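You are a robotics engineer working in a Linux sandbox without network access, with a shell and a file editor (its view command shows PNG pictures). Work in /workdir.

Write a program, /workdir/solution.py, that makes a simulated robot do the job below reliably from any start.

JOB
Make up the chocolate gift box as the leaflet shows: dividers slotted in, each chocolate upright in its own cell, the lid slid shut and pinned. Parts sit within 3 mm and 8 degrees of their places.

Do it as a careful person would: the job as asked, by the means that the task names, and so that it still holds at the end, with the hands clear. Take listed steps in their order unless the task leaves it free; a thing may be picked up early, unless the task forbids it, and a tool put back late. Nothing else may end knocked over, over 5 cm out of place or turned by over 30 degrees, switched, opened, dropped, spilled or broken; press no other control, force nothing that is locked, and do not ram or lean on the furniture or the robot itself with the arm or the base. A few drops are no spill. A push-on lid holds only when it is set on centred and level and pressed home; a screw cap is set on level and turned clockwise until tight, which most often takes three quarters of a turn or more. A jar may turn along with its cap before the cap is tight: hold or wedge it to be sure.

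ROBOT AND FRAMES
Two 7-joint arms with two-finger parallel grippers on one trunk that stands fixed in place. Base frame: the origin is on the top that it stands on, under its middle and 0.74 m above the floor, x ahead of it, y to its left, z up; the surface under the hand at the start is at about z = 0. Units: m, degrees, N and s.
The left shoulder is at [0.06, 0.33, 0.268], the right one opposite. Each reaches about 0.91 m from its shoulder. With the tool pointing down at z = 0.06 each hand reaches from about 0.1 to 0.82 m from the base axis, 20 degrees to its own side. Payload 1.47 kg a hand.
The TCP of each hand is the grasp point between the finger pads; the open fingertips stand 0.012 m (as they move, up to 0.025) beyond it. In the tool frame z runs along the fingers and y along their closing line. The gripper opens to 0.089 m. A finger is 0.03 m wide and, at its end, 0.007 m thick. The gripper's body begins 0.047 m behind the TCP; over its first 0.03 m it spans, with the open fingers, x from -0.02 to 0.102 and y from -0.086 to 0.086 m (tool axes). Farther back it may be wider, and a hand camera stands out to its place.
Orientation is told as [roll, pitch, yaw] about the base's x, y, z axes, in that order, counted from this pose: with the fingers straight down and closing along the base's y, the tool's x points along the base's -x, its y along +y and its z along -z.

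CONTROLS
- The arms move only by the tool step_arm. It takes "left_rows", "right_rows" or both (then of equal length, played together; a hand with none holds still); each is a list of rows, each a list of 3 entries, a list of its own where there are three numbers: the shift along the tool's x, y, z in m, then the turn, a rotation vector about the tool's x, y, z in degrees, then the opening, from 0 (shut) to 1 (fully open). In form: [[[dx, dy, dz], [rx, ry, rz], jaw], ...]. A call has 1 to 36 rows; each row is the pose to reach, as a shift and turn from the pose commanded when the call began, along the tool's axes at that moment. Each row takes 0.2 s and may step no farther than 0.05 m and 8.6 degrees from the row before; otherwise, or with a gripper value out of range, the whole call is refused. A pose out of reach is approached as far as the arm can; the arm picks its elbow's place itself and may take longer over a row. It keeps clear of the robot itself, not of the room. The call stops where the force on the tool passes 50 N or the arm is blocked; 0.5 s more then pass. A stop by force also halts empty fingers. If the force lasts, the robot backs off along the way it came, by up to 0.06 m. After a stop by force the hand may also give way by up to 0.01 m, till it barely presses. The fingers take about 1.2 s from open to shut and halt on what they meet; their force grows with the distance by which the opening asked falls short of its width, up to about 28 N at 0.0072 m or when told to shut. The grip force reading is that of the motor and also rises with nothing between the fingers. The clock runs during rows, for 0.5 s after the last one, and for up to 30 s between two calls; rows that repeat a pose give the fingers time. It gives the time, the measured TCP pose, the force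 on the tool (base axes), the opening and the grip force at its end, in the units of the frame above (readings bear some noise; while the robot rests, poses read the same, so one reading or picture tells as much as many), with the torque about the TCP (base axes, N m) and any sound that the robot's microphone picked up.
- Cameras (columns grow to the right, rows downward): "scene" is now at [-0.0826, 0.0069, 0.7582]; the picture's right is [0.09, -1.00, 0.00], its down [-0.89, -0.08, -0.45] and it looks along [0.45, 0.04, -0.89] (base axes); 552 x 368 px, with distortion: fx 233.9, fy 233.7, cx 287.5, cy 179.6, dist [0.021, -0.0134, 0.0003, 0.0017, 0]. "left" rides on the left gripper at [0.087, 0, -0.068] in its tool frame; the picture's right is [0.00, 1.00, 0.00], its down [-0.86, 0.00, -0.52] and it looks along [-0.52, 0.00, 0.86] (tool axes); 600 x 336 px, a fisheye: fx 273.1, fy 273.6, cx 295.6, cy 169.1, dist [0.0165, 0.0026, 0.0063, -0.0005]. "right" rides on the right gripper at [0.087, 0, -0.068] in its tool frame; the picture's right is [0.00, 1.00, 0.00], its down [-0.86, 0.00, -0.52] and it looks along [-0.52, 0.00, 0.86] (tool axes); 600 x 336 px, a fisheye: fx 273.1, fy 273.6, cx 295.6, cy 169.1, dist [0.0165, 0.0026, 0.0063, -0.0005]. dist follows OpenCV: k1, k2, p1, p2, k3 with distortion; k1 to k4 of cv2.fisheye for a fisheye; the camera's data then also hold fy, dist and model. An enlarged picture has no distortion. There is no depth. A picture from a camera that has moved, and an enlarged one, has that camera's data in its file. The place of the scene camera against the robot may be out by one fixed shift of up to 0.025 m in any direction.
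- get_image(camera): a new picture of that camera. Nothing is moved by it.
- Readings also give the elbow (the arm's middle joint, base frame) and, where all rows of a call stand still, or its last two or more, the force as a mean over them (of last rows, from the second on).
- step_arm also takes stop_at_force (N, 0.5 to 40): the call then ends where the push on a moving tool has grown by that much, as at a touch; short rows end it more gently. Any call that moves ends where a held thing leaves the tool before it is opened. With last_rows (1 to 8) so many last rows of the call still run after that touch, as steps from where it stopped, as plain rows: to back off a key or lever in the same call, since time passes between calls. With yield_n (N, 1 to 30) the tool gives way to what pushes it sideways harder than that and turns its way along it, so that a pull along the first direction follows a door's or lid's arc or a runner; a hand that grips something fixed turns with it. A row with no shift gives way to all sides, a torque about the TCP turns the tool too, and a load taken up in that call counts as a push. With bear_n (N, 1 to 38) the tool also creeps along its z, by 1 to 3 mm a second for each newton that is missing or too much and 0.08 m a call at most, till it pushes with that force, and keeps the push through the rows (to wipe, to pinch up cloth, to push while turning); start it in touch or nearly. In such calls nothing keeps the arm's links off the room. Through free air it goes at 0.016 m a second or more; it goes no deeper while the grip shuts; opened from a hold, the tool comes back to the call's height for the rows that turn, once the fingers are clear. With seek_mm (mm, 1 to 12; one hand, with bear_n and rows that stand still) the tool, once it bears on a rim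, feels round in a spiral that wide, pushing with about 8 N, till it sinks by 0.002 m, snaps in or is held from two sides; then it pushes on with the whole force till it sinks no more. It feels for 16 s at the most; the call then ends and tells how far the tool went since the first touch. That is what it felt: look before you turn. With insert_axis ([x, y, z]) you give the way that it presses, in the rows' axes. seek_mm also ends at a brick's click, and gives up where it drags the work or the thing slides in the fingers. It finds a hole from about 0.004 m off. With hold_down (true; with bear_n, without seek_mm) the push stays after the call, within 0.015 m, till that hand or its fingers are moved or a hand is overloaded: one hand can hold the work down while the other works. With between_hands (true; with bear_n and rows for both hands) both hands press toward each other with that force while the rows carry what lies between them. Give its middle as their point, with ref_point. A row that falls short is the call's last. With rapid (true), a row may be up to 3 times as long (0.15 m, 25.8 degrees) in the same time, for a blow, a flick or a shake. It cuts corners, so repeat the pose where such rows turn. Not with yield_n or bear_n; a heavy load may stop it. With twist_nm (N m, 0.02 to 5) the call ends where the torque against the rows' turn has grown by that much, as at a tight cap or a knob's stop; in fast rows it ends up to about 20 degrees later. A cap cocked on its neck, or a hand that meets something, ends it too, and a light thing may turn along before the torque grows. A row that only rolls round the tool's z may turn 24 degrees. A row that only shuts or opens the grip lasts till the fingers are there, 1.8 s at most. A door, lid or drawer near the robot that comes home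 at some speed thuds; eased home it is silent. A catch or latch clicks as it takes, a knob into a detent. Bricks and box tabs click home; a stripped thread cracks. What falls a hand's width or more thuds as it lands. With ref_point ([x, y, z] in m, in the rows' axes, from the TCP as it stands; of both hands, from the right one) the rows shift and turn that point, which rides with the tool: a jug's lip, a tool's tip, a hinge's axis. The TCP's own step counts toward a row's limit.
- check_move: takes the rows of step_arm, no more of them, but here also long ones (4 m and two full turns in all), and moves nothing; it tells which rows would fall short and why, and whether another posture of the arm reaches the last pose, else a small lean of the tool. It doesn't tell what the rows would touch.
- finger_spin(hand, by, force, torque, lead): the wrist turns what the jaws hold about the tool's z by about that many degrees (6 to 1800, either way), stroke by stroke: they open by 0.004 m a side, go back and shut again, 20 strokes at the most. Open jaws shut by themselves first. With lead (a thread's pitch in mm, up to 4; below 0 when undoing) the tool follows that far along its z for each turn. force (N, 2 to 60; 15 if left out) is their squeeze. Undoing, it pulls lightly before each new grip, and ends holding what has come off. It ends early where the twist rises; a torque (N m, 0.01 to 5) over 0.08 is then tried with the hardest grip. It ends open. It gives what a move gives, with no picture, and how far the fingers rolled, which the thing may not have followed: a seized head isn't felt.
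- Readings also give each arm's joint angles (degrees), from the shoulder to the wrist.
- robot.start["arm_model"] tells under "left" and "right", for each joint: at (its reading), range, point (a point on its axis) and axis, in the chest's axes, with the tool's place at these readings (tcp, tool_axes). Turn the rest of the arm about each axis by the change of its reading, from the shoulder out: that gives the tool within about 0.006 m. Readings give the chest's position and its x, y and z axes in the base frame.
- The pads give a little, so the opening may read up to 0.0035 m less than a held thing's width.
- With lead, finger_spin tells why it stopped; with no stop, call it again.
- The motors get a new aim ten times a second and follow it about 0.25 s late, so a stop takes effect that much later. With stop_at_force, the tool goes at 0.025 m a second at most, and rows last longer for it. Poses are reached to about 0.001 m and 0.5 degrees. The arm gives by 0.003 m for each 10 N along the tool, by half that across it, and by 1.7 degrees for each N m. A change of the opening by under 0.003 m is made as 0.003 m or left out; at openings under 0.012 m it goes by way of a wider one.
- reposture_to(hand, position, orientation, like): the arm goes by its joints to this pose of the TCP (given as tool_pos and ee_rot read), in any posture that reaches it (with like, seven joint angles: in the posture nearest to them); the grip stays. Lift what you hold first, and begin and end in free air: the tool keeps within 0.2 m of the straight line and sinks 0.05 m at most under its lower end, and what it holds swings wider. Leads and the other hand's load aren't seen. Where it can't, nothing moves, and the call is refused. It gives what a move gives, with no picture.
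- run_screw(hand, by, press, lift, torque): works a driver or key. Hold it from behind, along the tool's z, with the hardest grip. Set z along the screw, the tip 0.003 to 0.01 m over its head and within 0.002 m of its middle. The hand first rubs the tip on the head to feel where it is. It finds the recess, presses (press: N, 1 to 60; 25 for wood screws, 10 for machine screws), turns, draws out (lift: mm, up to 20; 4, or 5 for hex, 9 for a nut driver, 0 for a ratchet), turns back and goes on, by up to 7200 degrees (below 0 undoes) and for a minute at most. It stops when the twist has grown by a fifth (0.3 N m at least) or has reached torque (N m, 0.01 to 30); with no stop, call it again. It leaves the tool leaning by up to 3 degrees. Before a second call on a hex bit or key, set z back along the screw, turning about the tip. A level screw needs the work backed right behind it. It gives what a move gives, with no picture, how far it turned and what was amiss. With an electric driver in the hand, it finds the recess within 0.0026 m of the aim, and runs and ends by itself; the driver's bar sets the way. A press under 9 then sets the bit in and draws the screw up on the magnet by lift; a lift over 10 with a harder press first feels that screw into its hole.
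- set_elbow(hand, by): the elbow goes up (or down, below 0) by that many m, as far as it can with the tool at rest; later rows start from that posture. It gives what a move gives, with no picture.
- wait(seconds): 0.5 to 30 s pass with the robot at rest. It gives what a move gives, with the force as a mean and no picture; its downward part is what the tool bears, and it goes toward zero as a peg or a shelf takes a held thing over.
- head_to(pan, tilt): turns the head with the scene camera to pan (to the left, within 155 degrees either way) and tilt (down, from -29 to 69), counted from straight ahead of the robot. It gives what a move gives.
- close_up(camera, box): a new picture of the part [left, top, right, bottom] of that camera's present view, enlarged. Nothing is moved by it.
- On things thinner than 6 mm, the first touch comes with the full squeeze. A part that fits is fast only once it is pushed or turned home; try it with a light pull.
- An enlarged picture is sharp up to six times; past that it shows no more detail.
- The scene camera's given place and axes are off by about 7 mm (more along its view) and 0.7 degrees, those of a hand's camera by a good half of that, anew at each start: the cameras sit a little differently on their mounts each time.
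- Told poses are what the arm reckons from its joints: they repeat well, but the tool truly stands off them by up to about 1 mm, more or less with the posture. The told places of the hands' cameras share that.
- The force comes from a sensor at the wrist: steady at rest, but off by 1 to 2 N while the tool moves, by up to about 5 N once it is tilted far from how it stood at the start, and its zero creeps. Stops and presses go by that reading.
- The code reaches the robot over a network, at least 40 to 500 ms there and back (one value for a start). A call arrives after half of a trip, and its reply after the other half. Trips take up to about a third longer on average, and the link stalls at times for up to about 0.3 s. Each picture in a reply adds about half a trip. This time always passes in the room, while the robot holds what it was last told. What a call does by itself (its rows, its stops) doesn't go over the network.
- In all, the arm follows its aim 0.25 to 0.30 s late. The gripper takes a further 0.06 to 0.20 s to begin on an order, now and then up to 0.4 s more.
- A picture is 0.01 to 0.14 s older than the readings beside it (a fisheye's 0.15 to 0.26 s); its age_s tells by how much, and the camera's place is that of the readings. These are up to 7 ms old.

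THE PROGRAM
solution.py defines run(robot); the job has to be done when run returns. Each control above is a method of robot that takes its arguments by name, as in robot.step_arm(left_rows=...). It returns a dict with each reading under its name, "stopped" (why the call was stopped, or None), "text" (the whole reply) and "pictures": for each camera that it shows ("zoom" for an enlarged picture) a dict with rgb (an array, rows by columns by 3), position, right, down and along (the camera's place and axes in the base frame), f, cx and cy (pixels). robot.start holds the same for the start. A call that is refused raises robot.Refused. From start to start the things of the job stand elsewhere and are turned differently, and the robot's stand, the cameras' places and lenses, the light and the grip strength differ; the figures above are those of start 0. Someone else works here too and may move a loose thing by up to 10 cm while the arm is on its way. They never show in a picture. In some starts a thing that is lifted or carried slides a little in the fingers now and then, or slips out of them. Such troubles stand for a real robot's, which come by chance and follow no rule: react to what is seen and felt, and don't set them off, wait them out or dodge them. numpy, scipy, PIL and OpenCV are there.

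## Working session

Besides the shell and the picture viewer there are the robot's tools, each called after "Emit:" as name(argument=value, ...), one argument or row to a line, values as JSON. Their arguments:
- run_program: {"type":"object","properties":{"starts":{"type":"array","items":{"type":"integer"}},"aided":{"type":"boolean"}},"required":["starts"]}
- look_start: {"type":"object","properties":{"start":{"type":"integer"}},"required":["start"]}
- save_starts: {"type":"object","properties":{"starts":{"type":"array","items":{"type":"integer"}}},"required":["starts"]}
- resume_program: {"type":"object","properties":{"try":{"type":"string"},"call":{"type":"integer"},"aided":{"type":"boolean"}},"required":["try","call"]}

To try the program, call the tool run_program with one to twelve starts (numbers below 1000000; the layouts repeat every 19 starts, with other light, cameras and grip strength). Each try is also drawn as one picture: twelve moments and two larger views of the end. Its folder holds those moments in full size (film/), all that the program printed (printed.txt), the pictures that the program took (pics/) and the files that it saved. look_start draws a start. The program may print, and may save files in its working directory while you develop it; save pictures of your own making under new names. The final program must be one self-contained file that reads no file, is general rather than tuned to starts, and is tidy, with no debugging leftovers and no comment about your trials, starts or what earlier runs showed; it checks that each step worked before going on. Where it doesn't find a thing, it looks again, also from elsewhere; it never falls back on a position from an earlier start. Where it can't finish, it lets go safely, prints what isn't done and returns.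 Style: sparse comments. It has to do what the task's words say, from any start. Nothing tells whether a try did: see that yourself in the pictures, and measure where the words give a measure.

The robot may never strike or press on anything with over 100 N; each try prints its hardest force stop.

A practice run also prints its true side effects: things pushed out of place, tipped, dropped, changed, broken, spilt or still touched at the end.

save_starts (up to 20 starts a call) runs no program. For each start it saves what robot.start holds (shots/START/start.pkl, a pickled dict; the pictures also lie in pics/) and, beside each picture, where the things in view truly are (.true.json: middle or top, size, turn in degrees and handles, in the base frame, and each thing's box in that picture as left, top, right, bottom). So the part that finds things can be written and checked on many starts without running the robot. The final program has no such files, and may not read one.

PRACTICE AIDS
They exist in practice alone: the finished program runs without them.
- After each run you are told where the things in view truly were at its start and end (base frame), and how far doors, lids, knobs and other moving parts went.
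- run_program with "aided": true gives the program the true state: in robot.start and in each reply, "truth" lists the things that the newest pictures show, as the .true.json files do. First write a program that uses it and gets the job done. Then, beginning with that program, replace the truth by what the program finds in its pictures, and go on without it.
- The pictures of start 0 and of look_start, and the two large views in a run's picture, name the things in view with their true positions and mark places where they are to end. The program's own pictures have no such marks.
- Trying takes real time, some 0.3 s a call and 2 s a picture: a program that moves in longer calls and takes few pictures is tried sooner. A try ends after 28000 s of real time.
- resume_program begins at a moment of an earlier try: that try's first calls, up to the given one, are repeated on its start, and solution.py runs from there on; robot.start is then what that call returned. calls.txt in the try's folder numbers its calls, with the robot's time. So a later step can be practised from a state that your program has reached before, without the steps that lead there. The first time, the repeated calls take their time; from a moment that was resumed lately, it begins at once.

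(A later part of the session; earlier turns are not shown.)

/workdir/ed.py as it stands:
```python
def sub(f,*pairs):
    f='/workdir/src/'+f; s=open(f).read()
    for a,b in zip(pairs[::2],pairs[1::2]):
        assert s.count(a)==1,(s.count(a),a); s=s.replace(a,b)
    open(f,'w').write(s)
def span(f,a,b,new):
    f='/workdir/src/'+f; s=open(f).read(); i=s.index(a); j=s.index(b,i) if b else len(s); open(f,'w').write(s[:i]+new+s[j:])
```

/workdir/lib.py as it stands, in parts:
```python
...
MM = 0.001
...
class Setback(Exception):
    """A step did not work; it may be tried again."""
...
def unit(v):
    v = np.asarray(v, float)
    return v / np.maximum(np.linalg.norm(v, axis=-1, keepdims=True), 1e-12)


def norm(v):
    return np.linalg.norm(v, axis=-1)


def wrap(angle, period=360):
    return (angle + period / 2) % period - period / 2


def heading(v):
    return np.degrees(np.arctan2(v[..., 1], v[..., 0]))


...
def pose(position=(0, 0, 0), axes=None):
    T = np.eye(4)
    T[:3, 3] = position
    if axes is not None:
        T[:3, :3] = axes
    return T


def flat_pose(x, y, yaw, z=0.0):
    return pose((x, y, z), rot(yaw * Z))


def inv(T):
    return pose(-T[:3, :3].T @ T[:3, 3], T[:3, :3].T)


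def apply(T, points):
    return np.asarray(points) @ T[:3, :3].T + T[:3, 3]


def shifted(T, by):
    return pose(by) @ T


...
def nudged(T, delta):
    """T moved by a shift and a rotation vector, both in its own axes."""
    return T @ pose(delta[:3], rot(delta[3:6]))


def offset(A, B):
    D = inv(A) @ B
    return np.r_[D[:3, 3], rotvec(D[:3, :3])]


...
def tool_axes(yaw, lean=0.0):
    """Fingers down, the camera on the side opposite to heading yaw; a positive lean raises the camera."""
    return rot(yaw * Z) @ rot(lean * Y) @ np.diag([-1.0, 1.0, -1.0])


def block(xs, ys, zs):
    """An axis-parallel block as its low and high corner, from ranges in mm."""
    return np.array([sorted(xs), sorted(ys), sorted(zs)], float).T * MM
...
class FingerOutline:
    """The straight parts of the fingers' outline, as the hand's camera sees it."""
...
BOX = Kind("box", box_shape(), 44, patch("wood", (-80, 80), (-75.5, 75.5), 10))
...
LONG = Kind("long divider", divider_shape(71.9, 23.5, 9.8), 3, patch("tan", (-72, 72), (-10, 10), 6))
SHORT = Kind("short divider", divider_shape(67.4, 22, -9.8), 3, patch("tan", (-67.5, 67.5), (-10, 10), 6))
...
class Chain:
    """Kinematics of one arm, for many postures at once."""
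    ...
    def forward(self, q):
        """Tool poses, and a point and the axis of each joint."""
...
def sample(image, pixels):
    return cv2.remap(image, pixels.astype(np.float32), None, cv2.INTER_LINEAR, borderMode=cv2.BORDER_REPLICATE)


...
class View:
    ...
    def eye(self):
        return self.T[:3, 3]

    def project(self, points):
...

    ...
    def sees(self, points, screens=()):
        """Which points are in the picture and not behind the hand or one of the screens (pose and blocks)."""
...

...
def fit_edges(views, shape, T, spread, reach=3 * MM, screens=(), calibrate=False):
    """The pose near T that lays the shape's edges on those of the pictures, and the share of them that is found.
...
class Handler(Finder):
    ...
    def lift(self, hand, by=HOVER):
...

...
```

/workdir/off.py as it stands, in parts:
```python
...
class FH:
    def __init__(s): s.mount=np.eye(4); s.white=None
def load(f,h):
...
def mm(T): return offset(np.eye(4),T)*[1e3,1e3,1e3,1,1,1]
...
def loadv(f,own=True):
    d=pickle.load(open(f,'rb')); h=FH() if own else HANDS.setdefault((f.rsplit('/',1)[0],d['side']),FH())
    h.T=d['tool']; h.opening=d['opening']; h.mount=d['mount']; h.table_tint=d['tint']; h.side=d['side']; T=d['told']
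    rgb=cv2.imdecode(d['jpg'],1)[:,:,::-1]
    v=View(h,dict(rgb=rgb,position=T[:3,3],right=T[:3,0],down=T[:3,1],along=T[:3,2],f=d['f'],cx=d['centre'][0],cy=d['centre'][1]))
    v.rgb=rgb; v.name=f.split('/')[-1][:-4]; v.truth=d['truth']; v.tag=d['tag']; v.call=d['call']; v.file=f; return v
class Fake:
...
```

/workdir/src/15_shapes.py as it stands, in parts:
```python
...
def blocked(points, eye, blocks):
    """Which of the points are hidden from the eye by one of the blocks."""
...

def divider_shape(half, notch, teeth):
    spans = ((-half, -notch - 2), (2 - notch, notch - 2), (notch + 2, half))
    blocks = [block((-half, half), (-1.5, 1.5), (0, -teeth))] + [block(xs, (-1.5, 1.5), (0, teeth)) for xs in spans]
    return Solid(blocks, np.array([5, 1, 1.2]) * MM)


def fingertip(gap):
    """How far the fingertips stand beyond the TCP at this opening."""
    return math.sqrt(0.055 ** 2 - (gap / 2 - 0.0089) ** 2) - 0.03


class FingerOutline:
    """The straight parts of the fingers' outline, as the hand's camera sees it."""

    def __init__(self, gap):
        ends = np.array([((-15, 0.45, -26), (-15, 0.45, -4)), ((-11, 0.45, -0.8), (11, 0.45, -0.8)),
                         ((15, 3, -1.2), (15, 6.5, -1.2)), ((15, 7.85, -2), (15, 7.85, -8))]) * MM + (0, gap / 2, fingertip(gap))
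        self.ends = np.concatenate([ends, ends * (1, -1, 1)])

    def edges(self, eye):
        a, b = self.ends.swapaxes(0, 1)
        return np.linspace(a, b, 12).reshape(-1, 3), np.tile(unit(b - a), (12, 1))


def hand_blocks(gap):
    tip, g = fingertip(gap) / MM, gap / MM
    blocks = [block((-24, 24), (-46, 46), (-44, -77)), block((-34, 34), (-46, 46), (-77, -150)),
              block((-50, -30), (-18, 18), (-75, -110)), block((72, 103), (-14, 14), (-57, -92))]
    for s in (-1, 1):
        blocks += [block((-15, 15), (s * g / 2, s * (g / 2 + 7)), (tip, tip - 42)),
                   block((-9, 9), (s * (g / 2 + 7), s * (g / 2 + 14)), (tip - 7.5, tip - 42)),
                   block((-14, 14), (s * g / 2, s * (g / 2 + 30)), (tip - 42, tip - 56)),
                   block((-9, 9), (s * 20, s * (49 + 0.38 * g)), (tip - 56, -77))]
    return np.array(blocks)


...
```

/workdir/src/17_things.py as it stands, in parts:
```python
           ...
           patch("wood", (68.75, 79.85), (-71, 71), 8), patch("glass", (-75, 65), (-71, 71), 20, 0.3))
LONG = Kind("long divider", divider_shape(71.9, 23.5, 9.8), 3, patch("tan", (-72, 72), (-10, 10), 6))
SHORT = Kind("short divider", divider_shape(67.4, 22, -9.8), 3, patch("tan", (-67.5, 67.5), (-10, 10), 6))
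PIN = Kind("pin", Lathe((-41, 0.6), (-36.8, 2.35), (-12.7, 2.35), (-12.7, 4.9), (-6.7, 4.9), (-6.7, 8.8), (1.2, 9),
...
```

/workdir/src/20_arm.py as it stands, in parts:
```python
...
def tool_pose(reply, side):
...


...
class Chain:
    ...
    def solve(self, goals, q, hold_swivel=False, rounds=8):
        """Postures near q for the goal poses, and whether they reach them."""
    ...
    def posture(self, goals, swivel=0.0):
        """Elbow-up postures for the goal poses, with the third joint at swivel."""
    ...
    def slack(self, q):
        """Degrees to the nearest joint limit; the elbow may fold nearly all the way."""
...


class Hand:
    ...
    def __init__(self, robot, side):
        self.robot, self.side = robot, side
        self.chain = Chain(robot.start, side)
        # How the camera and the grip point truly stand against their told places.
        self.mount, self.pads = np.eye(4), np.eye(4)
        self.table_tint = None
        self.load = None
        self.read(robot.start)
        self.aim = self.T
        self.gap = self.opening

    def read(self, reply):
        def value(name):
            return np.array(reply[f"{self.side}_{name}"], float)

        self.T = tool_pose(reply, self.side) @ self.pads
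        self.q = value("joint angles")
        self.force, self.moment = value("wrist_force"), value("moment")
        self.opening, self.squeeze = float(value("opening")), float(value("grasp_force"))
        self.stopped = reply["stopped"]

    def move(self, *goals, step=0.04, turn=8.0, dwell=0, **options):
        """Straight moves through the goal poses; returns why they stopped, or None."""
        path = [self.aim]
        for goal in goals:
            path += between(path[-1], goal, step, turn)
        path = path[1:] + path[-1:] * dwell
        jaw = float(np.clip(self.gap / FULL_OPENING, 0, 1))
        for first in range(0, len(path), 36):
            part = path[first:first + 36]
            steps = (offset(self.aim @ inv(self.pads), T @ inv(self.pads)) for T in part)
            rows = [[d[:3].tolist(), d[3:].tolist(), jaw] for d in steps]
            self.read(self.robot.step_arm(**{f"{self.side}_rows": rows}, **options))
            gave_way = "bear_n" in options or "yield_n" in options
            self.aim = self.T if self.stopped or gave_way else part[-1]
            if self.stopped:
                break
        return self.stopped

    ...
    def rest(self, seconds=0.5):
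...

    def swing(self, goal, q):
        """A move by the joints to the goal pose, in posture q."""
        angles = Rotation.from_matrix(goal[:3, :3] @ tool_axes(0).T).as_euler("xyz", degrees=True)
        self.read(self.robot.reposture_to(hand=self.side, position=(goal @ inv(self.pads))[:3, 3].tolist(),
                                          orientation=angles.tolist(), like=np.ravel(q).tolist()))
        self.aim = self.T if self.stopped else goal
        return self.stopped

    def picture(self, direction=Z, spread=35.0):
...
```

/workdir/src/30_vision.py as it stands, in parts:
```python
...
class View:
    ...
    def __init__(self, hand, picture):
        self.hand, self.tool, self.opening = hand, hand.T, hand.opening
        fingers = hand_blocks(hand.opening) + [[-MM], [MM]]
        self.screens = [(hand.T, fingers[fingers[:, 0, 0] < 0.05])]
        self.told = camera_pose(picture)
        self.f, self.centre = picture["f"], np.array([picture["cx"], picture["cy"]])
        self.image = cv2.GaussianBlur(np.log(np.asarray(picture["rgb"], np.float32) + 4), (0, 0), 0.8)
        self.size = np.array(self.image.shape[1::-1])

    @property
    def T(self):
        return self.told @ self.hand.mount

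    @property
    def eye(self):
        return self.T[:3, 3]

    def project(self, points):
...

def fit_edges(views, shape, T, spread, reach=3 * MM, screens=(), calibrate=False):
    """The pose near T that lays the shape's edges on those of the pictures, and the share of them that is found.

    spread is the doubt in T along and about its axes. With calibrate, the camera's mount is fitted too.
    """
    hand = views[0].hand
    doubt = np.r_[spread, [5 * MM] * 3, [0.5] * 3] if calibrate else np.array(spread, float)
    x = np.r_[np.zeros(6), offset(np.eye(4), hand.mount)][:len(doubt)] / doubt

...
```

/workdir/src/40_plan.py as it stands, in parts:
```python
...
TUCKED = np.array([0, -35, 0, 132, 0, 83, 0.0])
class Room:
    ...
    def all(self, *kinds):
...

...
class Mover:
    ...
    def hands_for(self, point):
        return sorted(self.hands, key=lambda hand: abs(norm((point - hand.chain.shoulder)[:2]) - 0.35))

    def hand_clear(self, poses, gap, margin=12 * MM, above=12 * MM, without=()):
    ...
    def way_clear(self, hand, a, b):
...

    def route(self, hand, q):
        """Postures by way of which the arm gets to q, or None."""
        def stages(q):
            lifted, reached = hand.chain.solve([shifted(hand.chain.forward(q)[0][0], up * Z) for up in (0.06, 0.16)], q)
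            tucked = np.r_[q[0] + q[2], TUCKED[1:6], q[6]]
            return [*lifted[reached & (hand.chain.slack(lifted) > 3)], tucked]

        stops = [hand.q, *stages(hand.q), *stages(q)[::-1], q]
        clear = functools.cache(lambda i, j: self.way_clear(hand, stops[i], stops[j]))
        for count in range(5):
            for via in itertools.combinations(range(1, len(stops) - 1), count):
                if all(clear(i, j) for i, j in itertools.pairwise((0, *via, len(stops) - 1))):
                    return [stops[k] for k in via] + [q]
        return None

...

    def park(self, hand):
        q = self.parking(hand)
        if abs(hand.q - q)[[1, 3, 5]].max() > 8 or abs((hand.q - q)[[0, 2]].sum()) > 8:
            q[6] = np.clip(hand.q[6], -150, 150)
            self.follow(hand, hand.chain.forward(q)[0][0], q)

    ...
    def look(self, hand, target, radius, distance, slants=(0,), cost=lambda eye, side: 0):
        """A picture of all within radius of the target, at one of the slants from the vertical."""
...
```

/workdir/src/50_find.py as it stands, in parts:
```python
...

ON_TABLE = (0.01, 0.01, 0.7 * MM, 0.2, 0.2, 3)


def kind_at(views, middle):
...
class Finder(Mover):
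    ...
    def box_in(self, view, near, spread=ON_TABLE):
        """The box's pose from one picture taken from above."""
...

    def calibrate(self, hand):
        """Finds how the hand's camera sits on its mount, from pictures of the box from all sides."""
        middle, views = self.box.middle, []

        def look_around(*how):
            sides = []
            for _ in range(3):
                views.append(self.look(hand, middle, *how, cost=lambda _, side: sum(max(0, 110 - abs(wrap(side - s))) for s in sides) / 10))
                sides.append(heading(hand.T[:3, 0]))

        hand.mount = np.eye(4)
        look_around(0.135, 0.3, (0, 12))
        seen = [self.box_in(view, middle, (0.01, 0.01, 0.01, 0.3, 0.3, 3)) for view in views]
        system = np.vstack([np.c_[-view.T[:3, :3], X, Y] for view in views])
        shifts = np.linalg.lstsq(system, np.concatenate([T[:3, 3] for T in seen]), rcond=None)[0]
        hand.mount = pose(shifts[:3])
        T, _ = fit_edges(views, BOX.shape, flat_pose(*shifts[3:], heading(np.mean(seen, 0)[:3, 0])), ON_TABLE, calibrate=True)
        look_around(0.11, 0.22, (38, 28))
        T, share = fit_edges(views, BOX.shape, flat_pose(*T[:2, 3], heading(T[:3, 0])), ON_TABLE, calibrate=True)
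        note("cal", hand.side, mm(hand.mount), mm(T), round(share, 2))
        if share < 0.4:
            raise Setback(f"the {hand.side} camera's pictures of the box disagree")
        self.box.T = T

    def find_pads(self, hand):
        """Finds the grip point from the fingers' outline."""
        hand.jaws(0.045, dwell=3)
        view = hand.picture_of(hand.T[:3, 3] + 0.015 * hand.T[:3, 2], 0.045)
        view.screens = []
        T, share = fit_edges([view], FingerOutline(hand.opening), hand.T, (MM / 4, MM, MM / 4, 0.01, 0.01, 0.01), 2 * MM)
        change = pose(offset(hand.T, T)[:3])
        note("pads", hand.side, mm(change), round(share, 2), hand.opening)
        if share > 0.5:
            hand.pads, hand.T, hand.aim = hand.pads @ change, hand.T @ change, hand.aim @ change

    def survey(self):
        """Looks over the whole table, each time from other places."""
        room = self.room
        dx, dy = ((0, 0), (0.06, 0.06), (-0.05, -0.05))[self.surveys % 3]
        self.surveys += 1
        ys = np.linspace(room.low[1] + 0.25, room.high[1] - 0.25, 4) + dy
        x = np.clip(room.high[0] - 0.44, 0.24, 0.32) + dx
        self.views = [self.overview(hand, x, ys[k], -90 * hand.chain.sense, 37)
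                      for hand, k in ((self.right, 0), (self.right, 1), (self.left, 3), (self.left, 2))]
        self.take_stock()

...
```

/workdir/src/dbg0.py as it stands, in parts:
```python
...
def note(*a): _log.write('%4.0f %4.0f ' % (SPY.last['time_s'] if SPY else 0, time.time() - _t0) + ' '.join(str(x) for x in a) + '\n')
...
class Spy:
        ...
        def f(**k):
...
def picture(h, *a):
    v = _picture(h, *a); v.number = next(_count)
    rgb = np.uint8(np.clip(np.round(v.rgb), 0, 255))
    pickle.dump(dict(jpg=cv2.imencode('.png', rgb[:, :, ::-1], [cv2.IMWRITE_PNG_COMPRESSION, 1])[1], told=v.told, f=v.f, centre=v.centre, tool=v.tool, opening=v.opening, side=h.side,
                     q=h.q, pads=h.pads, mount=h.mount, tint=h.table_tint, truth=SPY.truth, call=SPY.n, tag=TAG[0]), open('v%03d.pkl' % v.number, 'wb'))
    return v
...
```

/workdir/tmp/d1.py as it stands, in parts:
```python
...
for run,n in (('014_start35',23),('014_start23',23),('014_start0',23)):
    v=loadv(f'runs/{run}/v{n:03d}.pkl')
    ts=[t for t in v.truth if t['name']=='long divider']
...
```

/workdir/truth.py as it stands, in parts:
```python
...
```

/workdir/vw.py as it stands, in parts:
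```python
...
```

Emit:
run_program(
  starts=[23,33],
  aided=true,
)

```text
start 23: the program ran to its end; ended at 254 s after 154 calls; force stops 0; side effects: none; picture: runs/015_start23/film.png
truly, at the start (base frame, m): wooden chocolate box middle [0.185, -0.104, 0.023], turned -88.0 degrees; long divider middle [0.116, -0.513, 0.019], turned -103.0 degrees; long divider middle [0.157, -0.522, 0.019], turned -103.0 degrees; short divider middle [0.198, -0.532, 0.019], turned -103.0 degrees; short divider middle [0.239, -0.541, 0.019], turned -103.0 degrees; moss chocolate middle [0.257, 0.198, 0.013], turned 136.0 degrees; toadstool chocolate middle [0.06, -0.08, 0.014], turned -132.0 degrees; stump chocolate middle [0.305, -0.023, 0.012], turned -11.0 degrees; snowdrop chocolate middle [0.32, 0.05, 0.011], turned -46.0 degrees; acorn chocolate middle [0.077, 0.046, 0.013], turned -85.0 degrees; moss chocolate middle [0.206, 0.153, 0.025], turned 111.0 degrees; toadstool chocolate middle [0.082, 0.095, 0.013], turned -83.0 degrees; stump chocolate middle [0.116, 0.237, 0.012], turned 151.0 degrees; snowdrop chocolate middle [0.068, -0.204, 0.014], turned 30.0 degrees; sliding lid middle [0.228, -0.306, 0.009], turned -89.0 degrees; toadstool lock pin middle [0.016, 0.189, 0.006], turned -143.0 degrees
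truly, at the end (base frame, m): wooden chocolate box middle [0.185, -0.104, 0.023], turned -88.0 degrees; long divider middle [0.157, -0.522, 0.019], turned -103.0 degrees; short divider middle [0.198, -0.532, 0.019], turned -103.0 degrees; short divider middle [0.239, -0.541, 0.019], turned -103.0 degrees; moss chocolate middle [0.257, 0.198, 0.013], turned 136.0 degrees; toadstool chocolate middle [0.06, -0.08, 0.014], turned -132.0 degrees; stump chocolate middle [0.305, -0.023, 0.012], turned -11.0 degrees; snowdrop chocolate middle [0.32, 0.05, 0.011], turned -46.0 degrees; acorn chocolate middle [0.077, 0.046, 0.013], turned -85.0 degrees; moss chocolate middle [0.206, 0.153, 0.025], turned 111.0 degrees; toadstool chocolate middle [0.082, 0.095, 0.013], turned -83.0 degrees; stump chocolate middle [0.116, 0.237, 0.012], turned 151.0 degrees; snowdrop chocolate middle [0.068, -0.204, 0.014], turned 30.0 degrees; sliding lid middle [0.228, -0.306, 0.009], turned -89.0 degrees; toadstool lock pin middle [0.016, 0.189, 0.006], turned -143.0 degrees; marble slab middle [0.198, 0.084, 0.006], turned -90.0 degrees

start 33: the program ran to its end; ended at 222 s after 145 calls; force stops 0; side effects: none; picture: runs/015_start33/film.png
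truly, at the start (base frame, m): wooden chocolate box middle [0.347, 0.057, 0.023], turned -91.0 degrees; long divider middle [0.325, -0.32, 0.019], turned -110.0 degrees; long divider middle [0.364, -0.334, 0.019], turned -110.0 degrees; short divider middle [0.404, -0.348, 0.019], turned -110.0 degrees; short divider middle [0.443, -0.362, 0.019], turned -110.0 degrees; moss chocolate middle [0.309, 0.425, 0.014], turned 93.0 degrees; toadstool chocolate middle [0.469, 0.052, 0.014], turned 30.0 degrees; stump chocolate middle [0.264, 0.403, 0.012], turned 1.0 degrees; snowdrop chocolate middle [0.474, 0.166, 0.014], turned 179.0 degrees; acorn chocolate middle [0.312, 0.212, 0.027], turned -135.0 degrees; moss chocolate middle [0.462, 0.249, 0.013], turned -85.0 degrees; toadstool chocolate middle [0.37, 0.507, 0.014], turned 141.0 degrees; stump chocolate middle [0.231, 0.1, 0.012], turned -174.0 degrees; snowdrop chocolate middle [0.229, 0.233, 0.011], turned 41.0 degrees; sliding lid middle [0.392, -0.13, 0.009], turned -78.0 degrees; toadstool lock pin middle [0.184, 0.39, 0.006], turned 16.0 degrees
truly, at the end (base frame, m): wooden chocolate box middle [0.347, 0.057, 0.023], turned -91.0 degrees; long divider middle [0.325, -0.32, 0.019], turned -110.0 degrees; long divider middle [0.364, -0.334, 0.019], turned -110.0 degrees; short divider middle [0.404, -0.348, 0.019], turned -110.0 degrees; short divider middle [0.443, -0.362, 0.019], turned -110.0 degrees; moss chocolate middle [0.31, 0.424, 0.014], turned 93.0 degrees; toadstool chocolate middle [0.469, 0.052, 0.014], turned 30.0 degrees; stump chocolate middle [0.264, 0.403, 0.012], turned 1.0 degrees; snowdrop chocolate middle [0.474, 0.166, 0.014], turned 179.0 degrees; acorn chocolate middle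 [0.312, 0.212, 0.027], turned -135.0 degrees; moss chocolate middle [0.462, 0.249, 0.013], turned -85.0 degrees; toadstool chocolate middle [0.37, 0.507, 0.014], turned 141.0 degrees; stump chocolate middle [0.231, 0.1, 0.012], turned -174.0 degrees; snowdrop chocolate middle [0.229, 0.233, 0.011], turned 41.0 degrees; sliding lid middle [0.392, -0.13, 0.009], turned -78.0 degrees; toadstool lock pin middle [0.184, 0.39, 0.006], turned 16.0 degrees
```

```bash
cd /workdir && for s in 23 33; do grep -E "inspect|TRUE|SETB|REFUS|stop|cal " runs/015_start$s/log.txt | cut -c1-150; echo; done; python3 vw.py tmp/a.png 2 600 015_start33 24 27
```

```text
  73   51 cal left [-1.   -3.29 -0.03 -0.21 -0.19  0.36] [ 186.17 -104.22    0.57    0.1    -0.14  -87.76] 0.76
 116   78 cal right [ 0.1  -0.23  0.74  0.02 -0.34  0.23] [ 185.25 -104.73   -2.46    0.18    0.25  -88.19] 0.69
 156  108 inspect moss [257.09 198.48  12.72] tilt 2 share 0.99 lead 0.46
 156  108 TRUE moss chocolate [0.1  0.52 0.72] tilt 2 0
 162  114 inspect moss [206.21 153.23  24.53] tilt 1 share 0.93 lead 0.45
 162  114 TRUE moss chocolate [0.19 0.23 0.53] tilt 1 0
 179  123 inspect toadstool [85.16 94.87 11.38] tilt 95 share 0.96 lead 0.62
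 179  123 TRUE toadstool chocolate [ 1.67 -0.05 -1.74] tilt 95 95
 179  123 REFUSED reposture_to it found no way there; nothing moved right [0.08 0.12 0.19] [ 70.11  -2.91  16.52 127.01   1.27  54.57 -19.05]
 179  124 REFUSED reposture_to it found no way there; nothing moved right [0.08 0.12 0.19] [ 70.11  -2.91  16.52 127.01   1.27  54.57 -19.05]
 179  124 REFUSED reposture_to it found no way there; nothing moved right [0.08 0.12 0.19] [ 70.11  -2.91  16.52 127.01   1.27  54.57 -19.05]
 179  124 REFUSED reposture_to it found no way there; nothing moved right [0.08 0.12 0.19] [ 70.11  -2.91  16.52 127.01   1.27  54.57 -19.05]
 179  124 REFUSED reposture_to it found no way there; nothing moved right [0.08 0.12 0.19] [ 70.11  -2.91  16.52 127.01   1.27  54.57 -19.05]
 179  125 REFUSED reposture_to it found no way there; nothing moved right [0.08 0.12 0.19] [ 70.11  -2.91  16.52 127.01   1.27  54.57 -19.05]
 179  125 REFUSED reposture_to it found no way there; nothing moved right [0.08 0.12 0.19] [ 70.11  -2.91  16.52 127.01   1.27  54.57 -19.05]
 179  125 REFUSED reposture_to it found no way there; nothing moved right [0.08 0.12 0.19] [ 70.11  -2.91  16.52 127.01   1.27  54.57 -19.05]
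 179  125 SETBACK pin the left hand finds no free way
 189  131 inspect pin [  7.64 201.5    8.09] tilt 78 share 0.99 lead 0.61
 189  131 TRUE toadstool lock pin [ 2.11 -0.57 -1.37] tilt 78 78
 189  131 REFUSED reposture_to it found no way there; nothing moved right [0.05 0.15 0.27] [120.29 -11.68 -34.25 126.49  15.    48.33 122.16]
 202  140 inspect snowdrop [318.97  50.62  12.38] tilt 120 share 0.98 lead 0.80
 202  140 TRUE snowdrop chocolate [0.7  0.6  0.37] tilt 120 121
 216  149 inspect stump [302.56 -55.08 -11.3 ] tilt 1 share 0.58 lead 0.00
 222  153 inspect stump [305.58 -24.31   9.89] tilt 2 share 0.78 lead 0.32
 222  153 TRUE stump chocolate [ 0.58 -1.31 -2.11] tilt 2 0
 235  161 inspect stump [117.87 236.55   9.95] tilt 0 share 0.82 lead 0.41
 235  161 TRUE stump chocolate [ 1.87 -0.45 -2.05] tilt 0 0
 235  162 SETBACK snowdrop the left hand finds no free way
 247  170 inspect acorn [80.49 45.33 11.75] tilt 110 share 0.71 lead 0.14
 253  175 inspect acorn [80.82 45.4  11.97] tilt 103 share 0.77 lead 0.39
 253  175 TRUE acorn chocolate [ 1.39 -0.68 -1.6 ] tilt 103 108

  72   65 cal left [ 2.51 -2.38 -2.38 -0.08 -0.15  0.34] [348.35  56.27   1.2    0.01  -0.24 -91.13] 0.87
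 111   99 cal right [-0.18 -1.4  -6.57  0.41  0.17  0.15] [346.89  56.81  -0.92  -0.04  -0.09 -90.74] 0.82
 148  136 inspect moss [463.06 248.95  13.03] tilt 1 share 1.00 lead 0.46
 148  136 TRUE moss chocolate [ 1.06 -0.04  1.03] tilt 1 0
 155  144 inspect toadstool [370.81 507.84  12.71] tilt 4 share 0.90 lead 0.62
 155  144 TRUE toadstool chocolate [0.9  0.8  0.21] tilt 4 0
 163  152 inspect moss [310.71 424.91  15.37] tilt 148 share 0.99 lead 0.47
 163  152 TRUE moss chocolate [1.03 0.49 0.53] tilt 148 148
 173  161 inspect toadstool [470.12  51.47  12.9 ] tilt 3 share 0.98 lead 0.90
 173  161 TRUE toadstool chocolate [ 1.1 -0.6  0.4] tilt 3 0
 180  168 inspect acorn [313.18 211.94  25.22] tilt 1 share 0.89 lead 0.55
 180  168 TRUE acorn chocolate [ 1.17 -0.09  0.71] tilt 1 0
 187  175 inspect pin [189.87 374.86  10.38] tilt 77 share 0.99 lead 0.97
 187  175 TRUE toadstool lock pin [0.73 0.73 0.6 ] tilt 77 78
 195  183 inspect snowdrop [231.23 233.08  12.96] tilt 120 share 0.77 lead 0.47
 195  183 TRUE snowdrop chocolate [0.51 0.23 0.96] tilt 120 121
 203  191 inspect stump [264.84 403.4   12.51] tilt 0 share 0.84 lead 0.36
 203  191 TRUE stump chocolate [0.84 0.4  0.51] tilt 0 0
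 214  201 inspect snowdrop [475.09 166.05  13.37] tilt 1 share 0.91 lead 0.59
 214  201 TRUE snowdrop chocolate [ 1.08 -0.    1.37] tilt 1 0
 222  208 inspect stump [232.04  99.22  12.41] tilt 1 share 0.86 lead 0.38
 222  208 TRUE stump chocolate [ 1.04 -0.78  0.41] tilt 1 0
```

View /workdir/tmp/a.png

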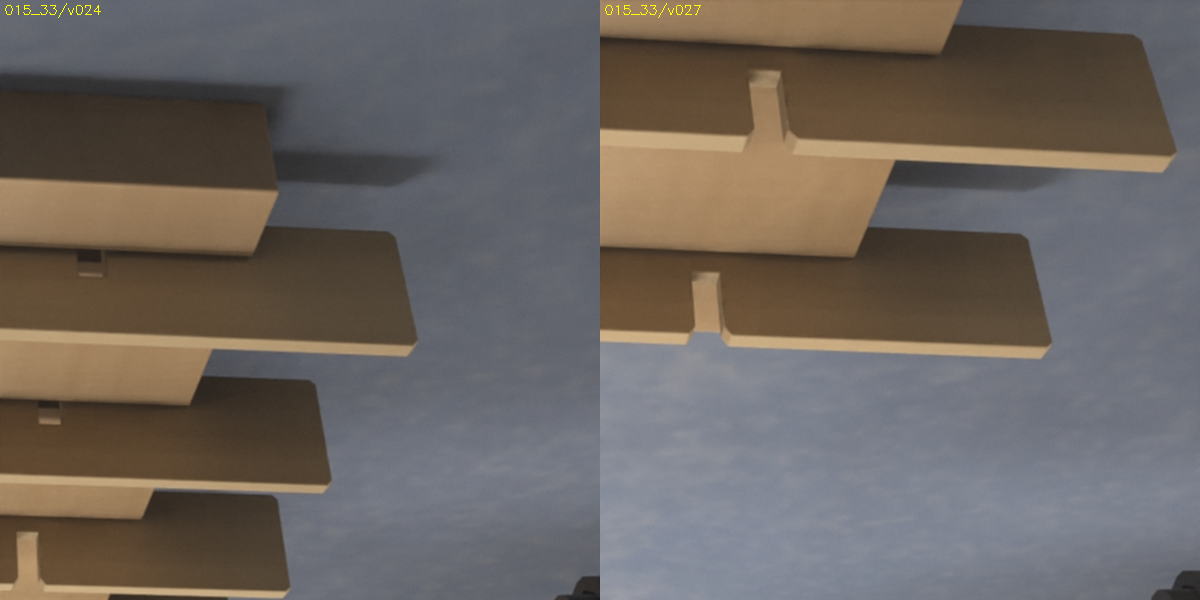

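```bash
cd /workdir && sed -i "s/v.rgb=rgb; v.name/v.q=d.get('q'); v.pads=d.get('pads',np.eye(4)); v.rgb=rgb; v.name/" off.py && cat > tmp/c1.py <<'EOF'
import sys; sys.path.insert(0,'/workdir')
from off import *
FREE=(3*MM,3*MM,3*MM,1,1,1)
for s in (23,33):
  vs=[loadv(f) for f in sorted(glob.glob(f'runs/015_start{s}/v*.pkl'))[:22]]
  for side,ks in (('left',range(8,15)),('right',range(15,22))):
    views=[vs[k] for k in ks]; fv=views.pop(); h=fv.hand
    for v in views: v.hand=h
    ch=Chain(Fake(0).start,side)
    tb=[t for t in views[0].truth if 'box' in t['name']][0]; T0=flat_pose(*tb['centre'][:2],tb['yaw'])
    fits=[fit_edges([v],BOX.shape,fit_edges([v],BOX.shape,T0,FREE)[0],FREE,1.5*MM) for v in views]
    seen=[inv(v.T)@f[0] for v,f in zip(views,fits)]
    print(s,side,'old',mm(h.mount),[round(f[1],2) for f in fits])
    tool=fv.tool@inv(fv.pads); fv.screens=[]
    def fing():
        T,sh=fit_edges([fv],FingerOutline(fv.opening),tool,(MM,MM,MM,.01,.01,.5),2*MM); T,sh=fit_edges([fv],FingerOutline(fv.opening),T,(MM,MM,MM,.01,.01,.5),1*MM); return mm(inv(tool)@T)[[0,1,2,5]],round(sh,2)
    print('   fingers',*fing())
    for sq,sig in ((1e-4,[.5*MM]*3+[.15]*3),(.15,[.15*MM,.15*MM,.25*MM,.07,.07,.04])):
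        prior=np.r_[[4*MM]*3,[.3]*3,[sq]*7,.01,.01,3]
        def misses(x):
            p=x*prior; M=nudged(np.eye(4),p[:6]); B=T0@flat_pose(*p[13:])
            return np.r_[np.concatenate([offset(B,ch.forward(v.q+p[6:13])[0][0]@inv(ch.forward(v.q)[0][0])@v.told@M@S)/sig for v,S in zip(views,seen)]),x]
        r=least_squares(misses,np.zeros(16)); p=r.x*prior; sd=np.sqrt(np.diag(np.linalg.inv(r.jac.T@r.jac)))*prior
        h.mount=nudged(np.eye(4),p[:6])
        print('  sq',sq,'mount',mm(h.mount),'dq',p[6:13],'rms',np.sqrt((r.fun[:36].reshape(6,6)**2).mean(0))*sig*np.array([1e3]*3+[1]*3))
        print('     sd',sd[:6]*np.array([1e3]*3+[1]*3),'fingers',*fing())
EOF
python3 tmp/c1.py
```

```text
23 left old [-1.   -3.29 -0.03 -0.21 -0.19  0.36] [0.75, 0.75, 0.82, 0.8, 0.88, 0.87]
   fingers [-1.04 -0.06  0.47  0.22] 1.0
  sq 0.0001 mount [-1.28 -3.13  0.38 -0.13 -0.12  0.15] dq [ 0.  0.  0.  0.  0.  0. -0.] rms [0.26 0.18 0.2  0.09 0.06 0.02]
     sd [0.42 0.35 0.2  0.06 0.08 0.15] fingers [-1.28 -0.06  0.85 -0.01] 1.0
  sq 0.15 mount [-1.33 -2.89 -0.24 -0.13 -0.09  0.13] dq [ 0.    0.07 -0.02  0.02  0.09 -0.01 -0.04] rms [0.12 0.12 0.12 0.03 0.04 0.02]
     sd [0.27 0.17 0.17 0.03 0.08 0.14] fingers [-1.17 -0.04  0.2  -0.03] 1.0
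23 right old [ 0.1  -0.23  0.74  0.02 -0.34  0.23] [0.8, 0.78, 0.79, 0.9, 0.91, 0.92]
   fingers [-1.5   0.34  2.64  0.2 ] 1.0
  sq 0.0001 mount [-0.79  0.42 -1.5  -0.05 -0.17  0.04] dq [ 0.  0.  0.  0. -0.  0.  0.] rms [0.33 0.81 0.52 0.12 0.18 0.07]
     sd [0.4  0.35 0.2  0.06 0.07 0.15] fingers [-1.   -0.08  0.32 -0.01] 1.0
  sq 0.15 mount [-0.82  0.25 -0.71 -0.08 -0.12 -0.01] dq [ 0.    0.06  0.19 -0.19 -0.11  0.25  0.01] rms [0.1  0.1  0.22 0.04 0.03 0.03]
     sd [0.26 0.19 0.24 0.03 0.08 0.13] fingers [-1.31  0.01  1.03 -0.07] 1.0
33 left old [ 2.51 -2.38 -2.38 -0.08 -0.15  0.34] [0.81, 0.83, 0.82, 0.9, 0.92, 0.94]
   fingers [-1.59  0.7   0.8   0.43] 1.0
  sq 0.0001 mount [ 1.6  -2.69 -1.31 -0.06  0.04  0.09] dq [-0.  0.  0.  0.  0.  0. -0.] rms [0.27 0.32 0.23 0.15 0.1  0.02]
     sd [0.41 0.35 0.2  0.06 0.07 0.15] fingers [-1.86  0.34  1.89  0.15] 1.0
  sq 0.15 mount [ 1.57 -2.2  -2.55 -0.05  0.07  0.08] dq [ 0.    0.16  0.    0.04  0.06 -0.02 -0.01] rms [0.09 0.1  0.17 0.02 0.02 0.01]
     sd [0.27 0.17 0.17 0.03 0.08 0.13] fingers [-1.63  0.36  0.6   0.14] 1.0
33 right old [-0.18 -1.4  -6.57  0.41  0.17  0.15] [0.76, 0.76, 0.75, 0.88, 0.86, 0.92]
   fingers [-0.94  0.14  1.82 -0.15] 1.0
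  sq 0.0001 mount [-0.07 -0.93 -7.37  0.45  0.14  0.13] dq [-0. -0.  0. -0.  0. -0.  0.] rms [0.2  0.23 0.17 0.05 0.07 0.02]
     sd [0.41 0.36 0.2  0.06 0.07 0.15] fingers [-0.87  0.21  0.95 -0.17] 1.0
  sq 0.15 mount [-0.06 -1.09 -6.86  0.46  0.14  0.18] dq [-0.   -0.09 -0.02  0.02  0.04  0.03  0.03] rms [0.16 0.11 0.19 0.05 0.03 0.02]
     sd [0.27 0.17 0.16 0.03 0.08 0.14] fingers [-0.99  0.17  1.48 -0.11] 0.99
```

```bash
cd /workdir && cat > tmp/d3.py <<'EOF'
import sys; sys.path.insert(0,'/workdir')
from off import *
ims=[]
for run,ns,name,kind in (('015_start33',(26,27,28),'long divider',LONG),('015_start33',(23,24,25),'short divider',SHORT)):
    vs=[loadv(f'runs/{run}/v{n:03d}.pkl') for n in ns]; v=vs[0]
    t=min([t for t in v.truth if t['name']==name],key=lambda t:norm(v.project(np.array(t['centre']))-300))
    T=flat_pose(*t['centre'][:2],t['yaw'],0.0188)
    F,s=fit_edges(vs,kind.shape,T,(2*MM,2*MM,.3*MM,.3,.3,1),3*MM,[(T,np.array([block((-45,45),(-80,80),(-18.8,-3.2))]))]); print(mm(inv(T)@F),s)
    y=1.5*np.sign(apply(inv(F),v.eye)[1]); row=[]
    for x0 in (-76,-29,17,64):
        P=np.stack(np.meshgrid(x0+np.arange(0,12,.05),[y],-np.arange(-12,12,.05),indexing='ij'),-1)[:,0].swapaxes(0,1)*MM
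        w=vs[1+(x0>0)] if vs[1+(x0>0)].sees(apply(F,P[200,100])[None])[0] else vs[2-(x0>0)]
        im=sample(np.ascontiguousarray(w.rgb[:,:,::-1]),w.project(apply(F,P)))
        for k in range(0,12,2): cv2.line(im,(k*20,0),(k*20,14),(0,255,255),1); cv2.putText(im,str(x0+k),(k*20,26),0,.35,(0,255,255)); cv2.line(im,(k*20,230),(k*20,250),(0,255,255),1)
        for k in range(0,24,2): cv2.line(im,(0,k*20),(8,k*20),(0,255,255),1)
        row.append(im)
    ims.append(np.hstack(row))
cv2.imwrite('tmp/a.png',np.vstack(ims))
EOF
python3 tmp/d3.py
```

```text
[-0.31 -1.08 -0.33  0.01 -0.02  0.15] 0.8763736263736264
[ 0.27 -0.07 -0.42 -0.01  0.07 -0.08] 0.9666666666666667
```

View /workdir/tmp/a.png

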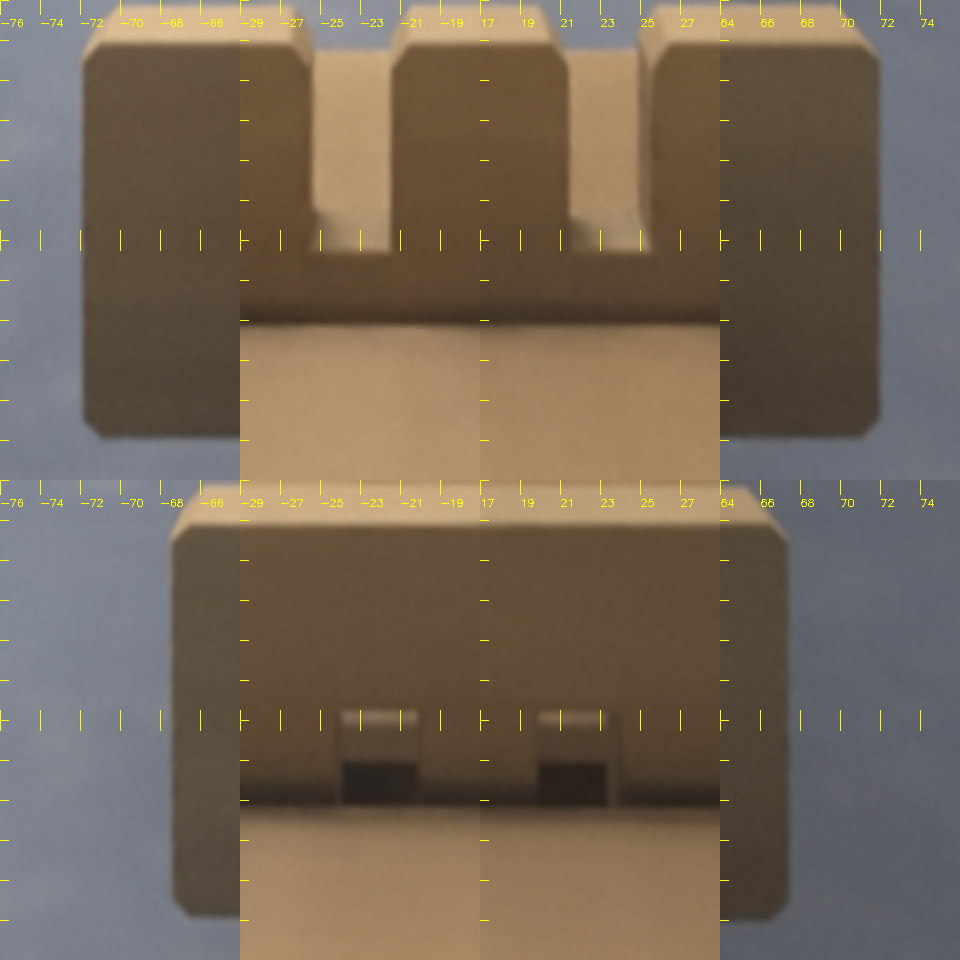

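```bash
cd /workdir
cat > tmp/e.py <<'EOF'
import sys; sys.path.insert(0,'/workdir')
from ed import *
span('15_shapes.py','def divider_shape','def fingertip','''class Board(Solid):
    """A divider with chamfered corners; its two notches open upward (up = 1) or downward (-1)."""

    def __init__(self, half, notch, up):
        top = 9.85
        spans = ((-half, -notch - 2.1), (2.1 - notch, notch - 2.1), (notch + 2.1, half))
        super().__init__([block((-half, half), (-1.5, 1.5), (0, -up * top))] + [block(xs, (-1.5, 1.5), (0, up * top)) for xs in spans])
        end = [(half - 1, -top), (half, 1 - top), (half, top - 1), (half - 1, top), (notch + 3.1, top), (notch + 2.1, top - 1),
               (notch + 2.1, -0.6), (notch - 2.1, -0.6), (notch - 2.1, top - 1), (notch - 3.1, top)]
        corners = np.array([(s * x, 0, up * z) for s in (1, -1) for x, z in end[::s]])[::up] * MM
        sides = np.roll(corners, -1, 0) - corners
        faces = np.cross(Y, unit(sides))
        marks = []
        for corner, side, face, face_before in zip(corners, sides, faces, np.roll(faces, 1, 0)):
            marks += [(corner + y * Y, Y, face, face_before) for y in np.linspace(-0.8, 0.8, 5) * MM]
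            marks += [(corner + run * unit(side) + s * 1.5 * MM * Y, unit(side), face, s * Y)
                      for s in (-1, 1) for run in np.arange(2 * MM, norm(side), 4 * MM)]
        self.marks = np.array(marks).swapaxes(0, 1)

    def edges(self, eye):
        points, directions, *faces = self.marks
        seen = (np.array(faces) * unit(eye - points)).sum(2).max(0) > 0
        seen &= ~blocked(points + 1.5 * MM * unit(eye - points), eye, self.blocks)
        return points[seen], directions[seen]


''')
span('15_shapes.py','class FingerOutline','def hand_blocks','')
sub('17_things.py','divider_shape(71.9, 23.5, 9.8)','Board(71.95, 23.5, 1)','divider_shape(67.4, 22, -9.8)','Board(67.45, 22, -1)')
sub('20_arm.py','''        # How the camera and the grip point truly stand against their told places.
        self.mount, self.pads = np.eye(4), np.eye(4)
''','''        # How far the camera and the joints truly stand from their told places.
        self.mount, self.offsets = np.eye(4), np.zeros(7)
''','''        self.gap = self.opening

''','''        self.gap = self.opening
        self.trail = []

    def error(self, q):
        """What turns a told pose into the true one in this posture."""
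        told, true = self.chain.forward([q, q + self.offsets])[0]
        return true @ inv(told)

''','''        self.T = tool_pose(reply, self.side) @ self.pads
        self.q = value("joint angles")
''','''        self.q = value("joint angles")
        self.T = self.error(self.q) @ tool_pose(reply, self.side)
''','offset(self.aim @ inv(self.pads), T @ inv(self.pads))','offset(self.aim, T)',
'''        angles = Rotation.from_matrix(goal[:3, :3] @ tool_axes(0).T).as_euler("xyz", degrees=True)
        self.read(self.robot.reposture_to(hand=self.side, position=(goal @ inv(self.pads))[:3, 3].tolist(),
''','''        told = inv(self.error(q)) @ goal
        angles = Rotation.from_matrix(told[:3, :3] @ tool_axes(0).T).as_euler("xyz", degrees=True)
        self.read(self.robot.reposture_to(hand=self.side, position=told[:3, 3].tolist(),
''','''        self.aim = self.T if self.stopped else goal
''','''        self.aim = self.T if self.stopped else goal
        self.trail.append(q)
''')
sub('30_vision.py','''        self.hand, self.tool, self.opening = hand, hand.T, hand.opening
''','''        self.hand, self.q = hand, hand.q
''','''        self.size = np.array(self.image.shape[1::-1])

    @property
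    def T(self):
        return self.told @ self.hand.mount

    @property
    def eye(self):
        return self.T[:3, 3]
''','''        self.size = np.array(self.image.shape[1::-1])
        self.locate()

    def locate(self):
        self.T = self.hand.error(self.q) @ self.told @ self.hand.mount
        self.eye = self.T[:3, 3]
        return self.T
''')
span('30_vision.py','def fit_edges','    def misses','''def fit_edges(views, shape, T, spread, reach=3 * MM, screens=()):
    """The pose near T that lays the shape's edges on those of the pictures, and the share of them that is found.

    spread is the doubt in T along and about its axes.
    """
    x = np.zeros(6)

    def placed(x):
        return nudged(T, x * spread)

''')
span('50_find.py','    def calibrate','    def survey','''    def calibrate(self, hand):
        """Finds the errors of the hand's camera mount and joints, from pictures of the box from all sides."""
        doubt = np.r_[[4 * MM] * 3, [0.3] * 3, [0.15] * 7, 0.02, 0.02, 5]
        noise = np.array([0.15 * MM, 0.15 * MM, 0.25 * MM, 0.06, 0.06, 0.04])
        sightings = []

        def adopt(x):
            mount, hand.offsets, box = np.split(x * doubt, (6, 13))
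            hand.mount = nudged(np.eye(4), mount)
            return flat_pose(*self.box.T[:2, 3] + box[:2], heading(self.box.T[:3, 0]) + box[2])

        def misses(x):
            box = adopt(x)
            return np.concatenate([x, *(offset(box, view.locate() @ seen) / noise for view, seen in sightings)])

        for radius, distance, slants in ((0.135, 0.3, (0, 12)), (0.11, 0.22, (38, 28))):
            sides = []
            for _ in range(3):
                view = self.look(hand, self.box.middle, radius, distance, slants,
                                 lambda _, side: sum(max(0, 110 - abs(wrap(side - other))) for other in sides) / 10)
                sides.append(heading(hand.T[:3, 0]))
                if len(sightings) < 3:
                    self.box.T = self.box_in(view, self.box.middle, ANYHOW)
                T, _ = fit_edges([view], BOX.shape, fit_edges([view], BOX.shape, self.box.T, ANYHOW)[0], ANYHOW, 1.5 * MM)
                sightings.append((view, inv(view.T) @ T))
            fit = least_squares(misses, np.zeros(16), method="lm")
            self.box.T = adopt(fit.x)
        hand.rest()
        hand.aim = hand.T
        note("cal", hand.side, mm(hand.mount), hand.offsets, mm(self.box.T)[[0, 1, 5]], "worst %.1f" % abs(fit.fun[16:]).max())
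        if abs(fit.fun[16:]).max() > 5:
            raise Setback(f"the {hand.side} camera's pictures of the box disagree")

''')
sub('50_find.py','ON_TABLE = (0.01, 0.01, 0.7 * MM, 0.2, 0.2, 3)\n','ON_TABLE = (0.01, 0.01, 0.7 * MM, 0.2, 0.2, 3)\nANYHOW = (0.01, 0.01, 0.01, 0.5, 0.5, 3)\n')
span('40_plan.py','    def route','    def park(','''    def route(self, hand, q, refused):
        """Postures by way of which the arm gets to q, or None."""
        def stages(q):
            lifted, reached = hand.chain.solve([shifted(hand.chain.forward(q)[0][0], up * Z) for up in (0.06, 0.16)], q)
            tucked = np.r_[q[0] + q[2], TUCKED[1:6], q[6]]
            return [*lifted[reached & (hand.chain.slack(lifted) > 3)], tucked]

        back = hand.trail[-2:-4:-1] if refused else []
        stops = [stop for stop in back + stages(hand.q) + stages(q)[::-1] if all(norm(stop - other) > 2 for other in refused)]
        stops = [hand.q, *stops, q]
        clear = functools.cache(lambda i, j: self.way_clear(hand, stops[i], stops[j]))
        for count in range(5):
            for via in itertools.combinations(range(1, len(stops) - 1), count):
                if all(clear(i, j) for i, j in itertools.pairwise((0, *via, len(stops) - 1))):
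                    return [stops[k] for k in via] + [q]
        return None

    def follow(self, hand, goal, q):
        """Takes the hand through free air to the goal; tells whether it got there."""
        refused = []
        while len(refused) < 5 and (route := self.route(hand, q, refused)):
            try:
                for stop in route:
                    if hand.swing(goal if stop is q else hand.chain.forward(stop)[0][0], stop):
                        raise Setback(f"the {hand.side} arm was stopped on its way")
                return norm(offset(goal, hand.T)[:3]) < 5 * MM
            except self.robot.Refused:
                if stop is q:
                    break
                refused.append(stop)
        return False

''')
sub('40_plan.py','''        return sorted(self.hands, key=lambda hand: abs(norm((point - hand.chain.shoulder)[:2]) - 0.35))
''','''        """Both hands, first the one that works more easily at this point."""
        def effort(hand):
            past_mast = norm(np.linspace(hand.chain.shoulder, point)[:, :2]).min() < min(0.13, norm(point[:2]) - 0.01)
            return abs(norm((point - hand.chain.shoulder)[:2]) - 0.35) + 0.15 * past_mast

        return sorted(self.hands, key=effort)
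''')
sub('dbg0.py','tool=v.tool, opening=v.opening','tool=h.T, opening=h.opening','pads=h.pads','T=v.T')
EOF
python3 tmp/e.py && python3 - <<'EOF'
s=open('/workdir/off.py').read()
s=s.replace("    def __init__(s): s.mount=np.eye(4); s.white=None","    def __init__(s): s.mount=np.eye(4); s.white=None; s.q=None; s.E=np.eye(4)\n    def error(s,q): return s.E")
s=s.replace("T=d['told']\n","T=d['told']; h.q=d.get('q'); h.E=d['T']@inv(T@h.mount) if 'T' in d else np.eye(4)\n").replace("v.rgb=rgb; v.q=","v.rgb=rgb; v.tool=h.T; v.opening=h.opening; v.extra=d.get('extra'); v.q=")
open('/workdir/off.py','w').write(s)
EOF
./build.sh && cat > tmp/d4.py <<'EOF'
import sys; sys.path.insert(0,'/workdir')
from off import *
for run,ns in (('014_start35',(24,25,26,27,28,32,33,34)),('014_start0',(24,25,26))):
  for n in ns:
    v=loadv(f'runs/{run}/v{n:03d}.pkl')
    T=v.tool@inv(pose(axes=tool_axes(0))@pose(-fingertip(3*MM)*Z))
    t0=time.time()
    fits=[fit_edges([v],LONG.shape,T@pose((dx*MM,0,0)),(1*MM,.7*MM,1*MM,.3,.5,.5),1*MM) for dx in (-3,-2,-1,0,1,2,3)]
    F,s=max(fits,key=lambda f:f[1])
    print(run,n,mm(inv(T)@F),[round(f[1],2) for f in fits],round(time.time()-t0,2))
EOF
python3 tmp/d4.py
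```

```text
1300 solution.pyTraceback (most recent call last):
  File "/workdir/tmp/d4.py", line 6, in <module>
    T=v.tool@inv(pose(axes=tool_axes(0))@pose(-fingertip(3*MM)*Z))
      ^^^^^^
AttributeError: 'View' object has no attribute 'tool'
```

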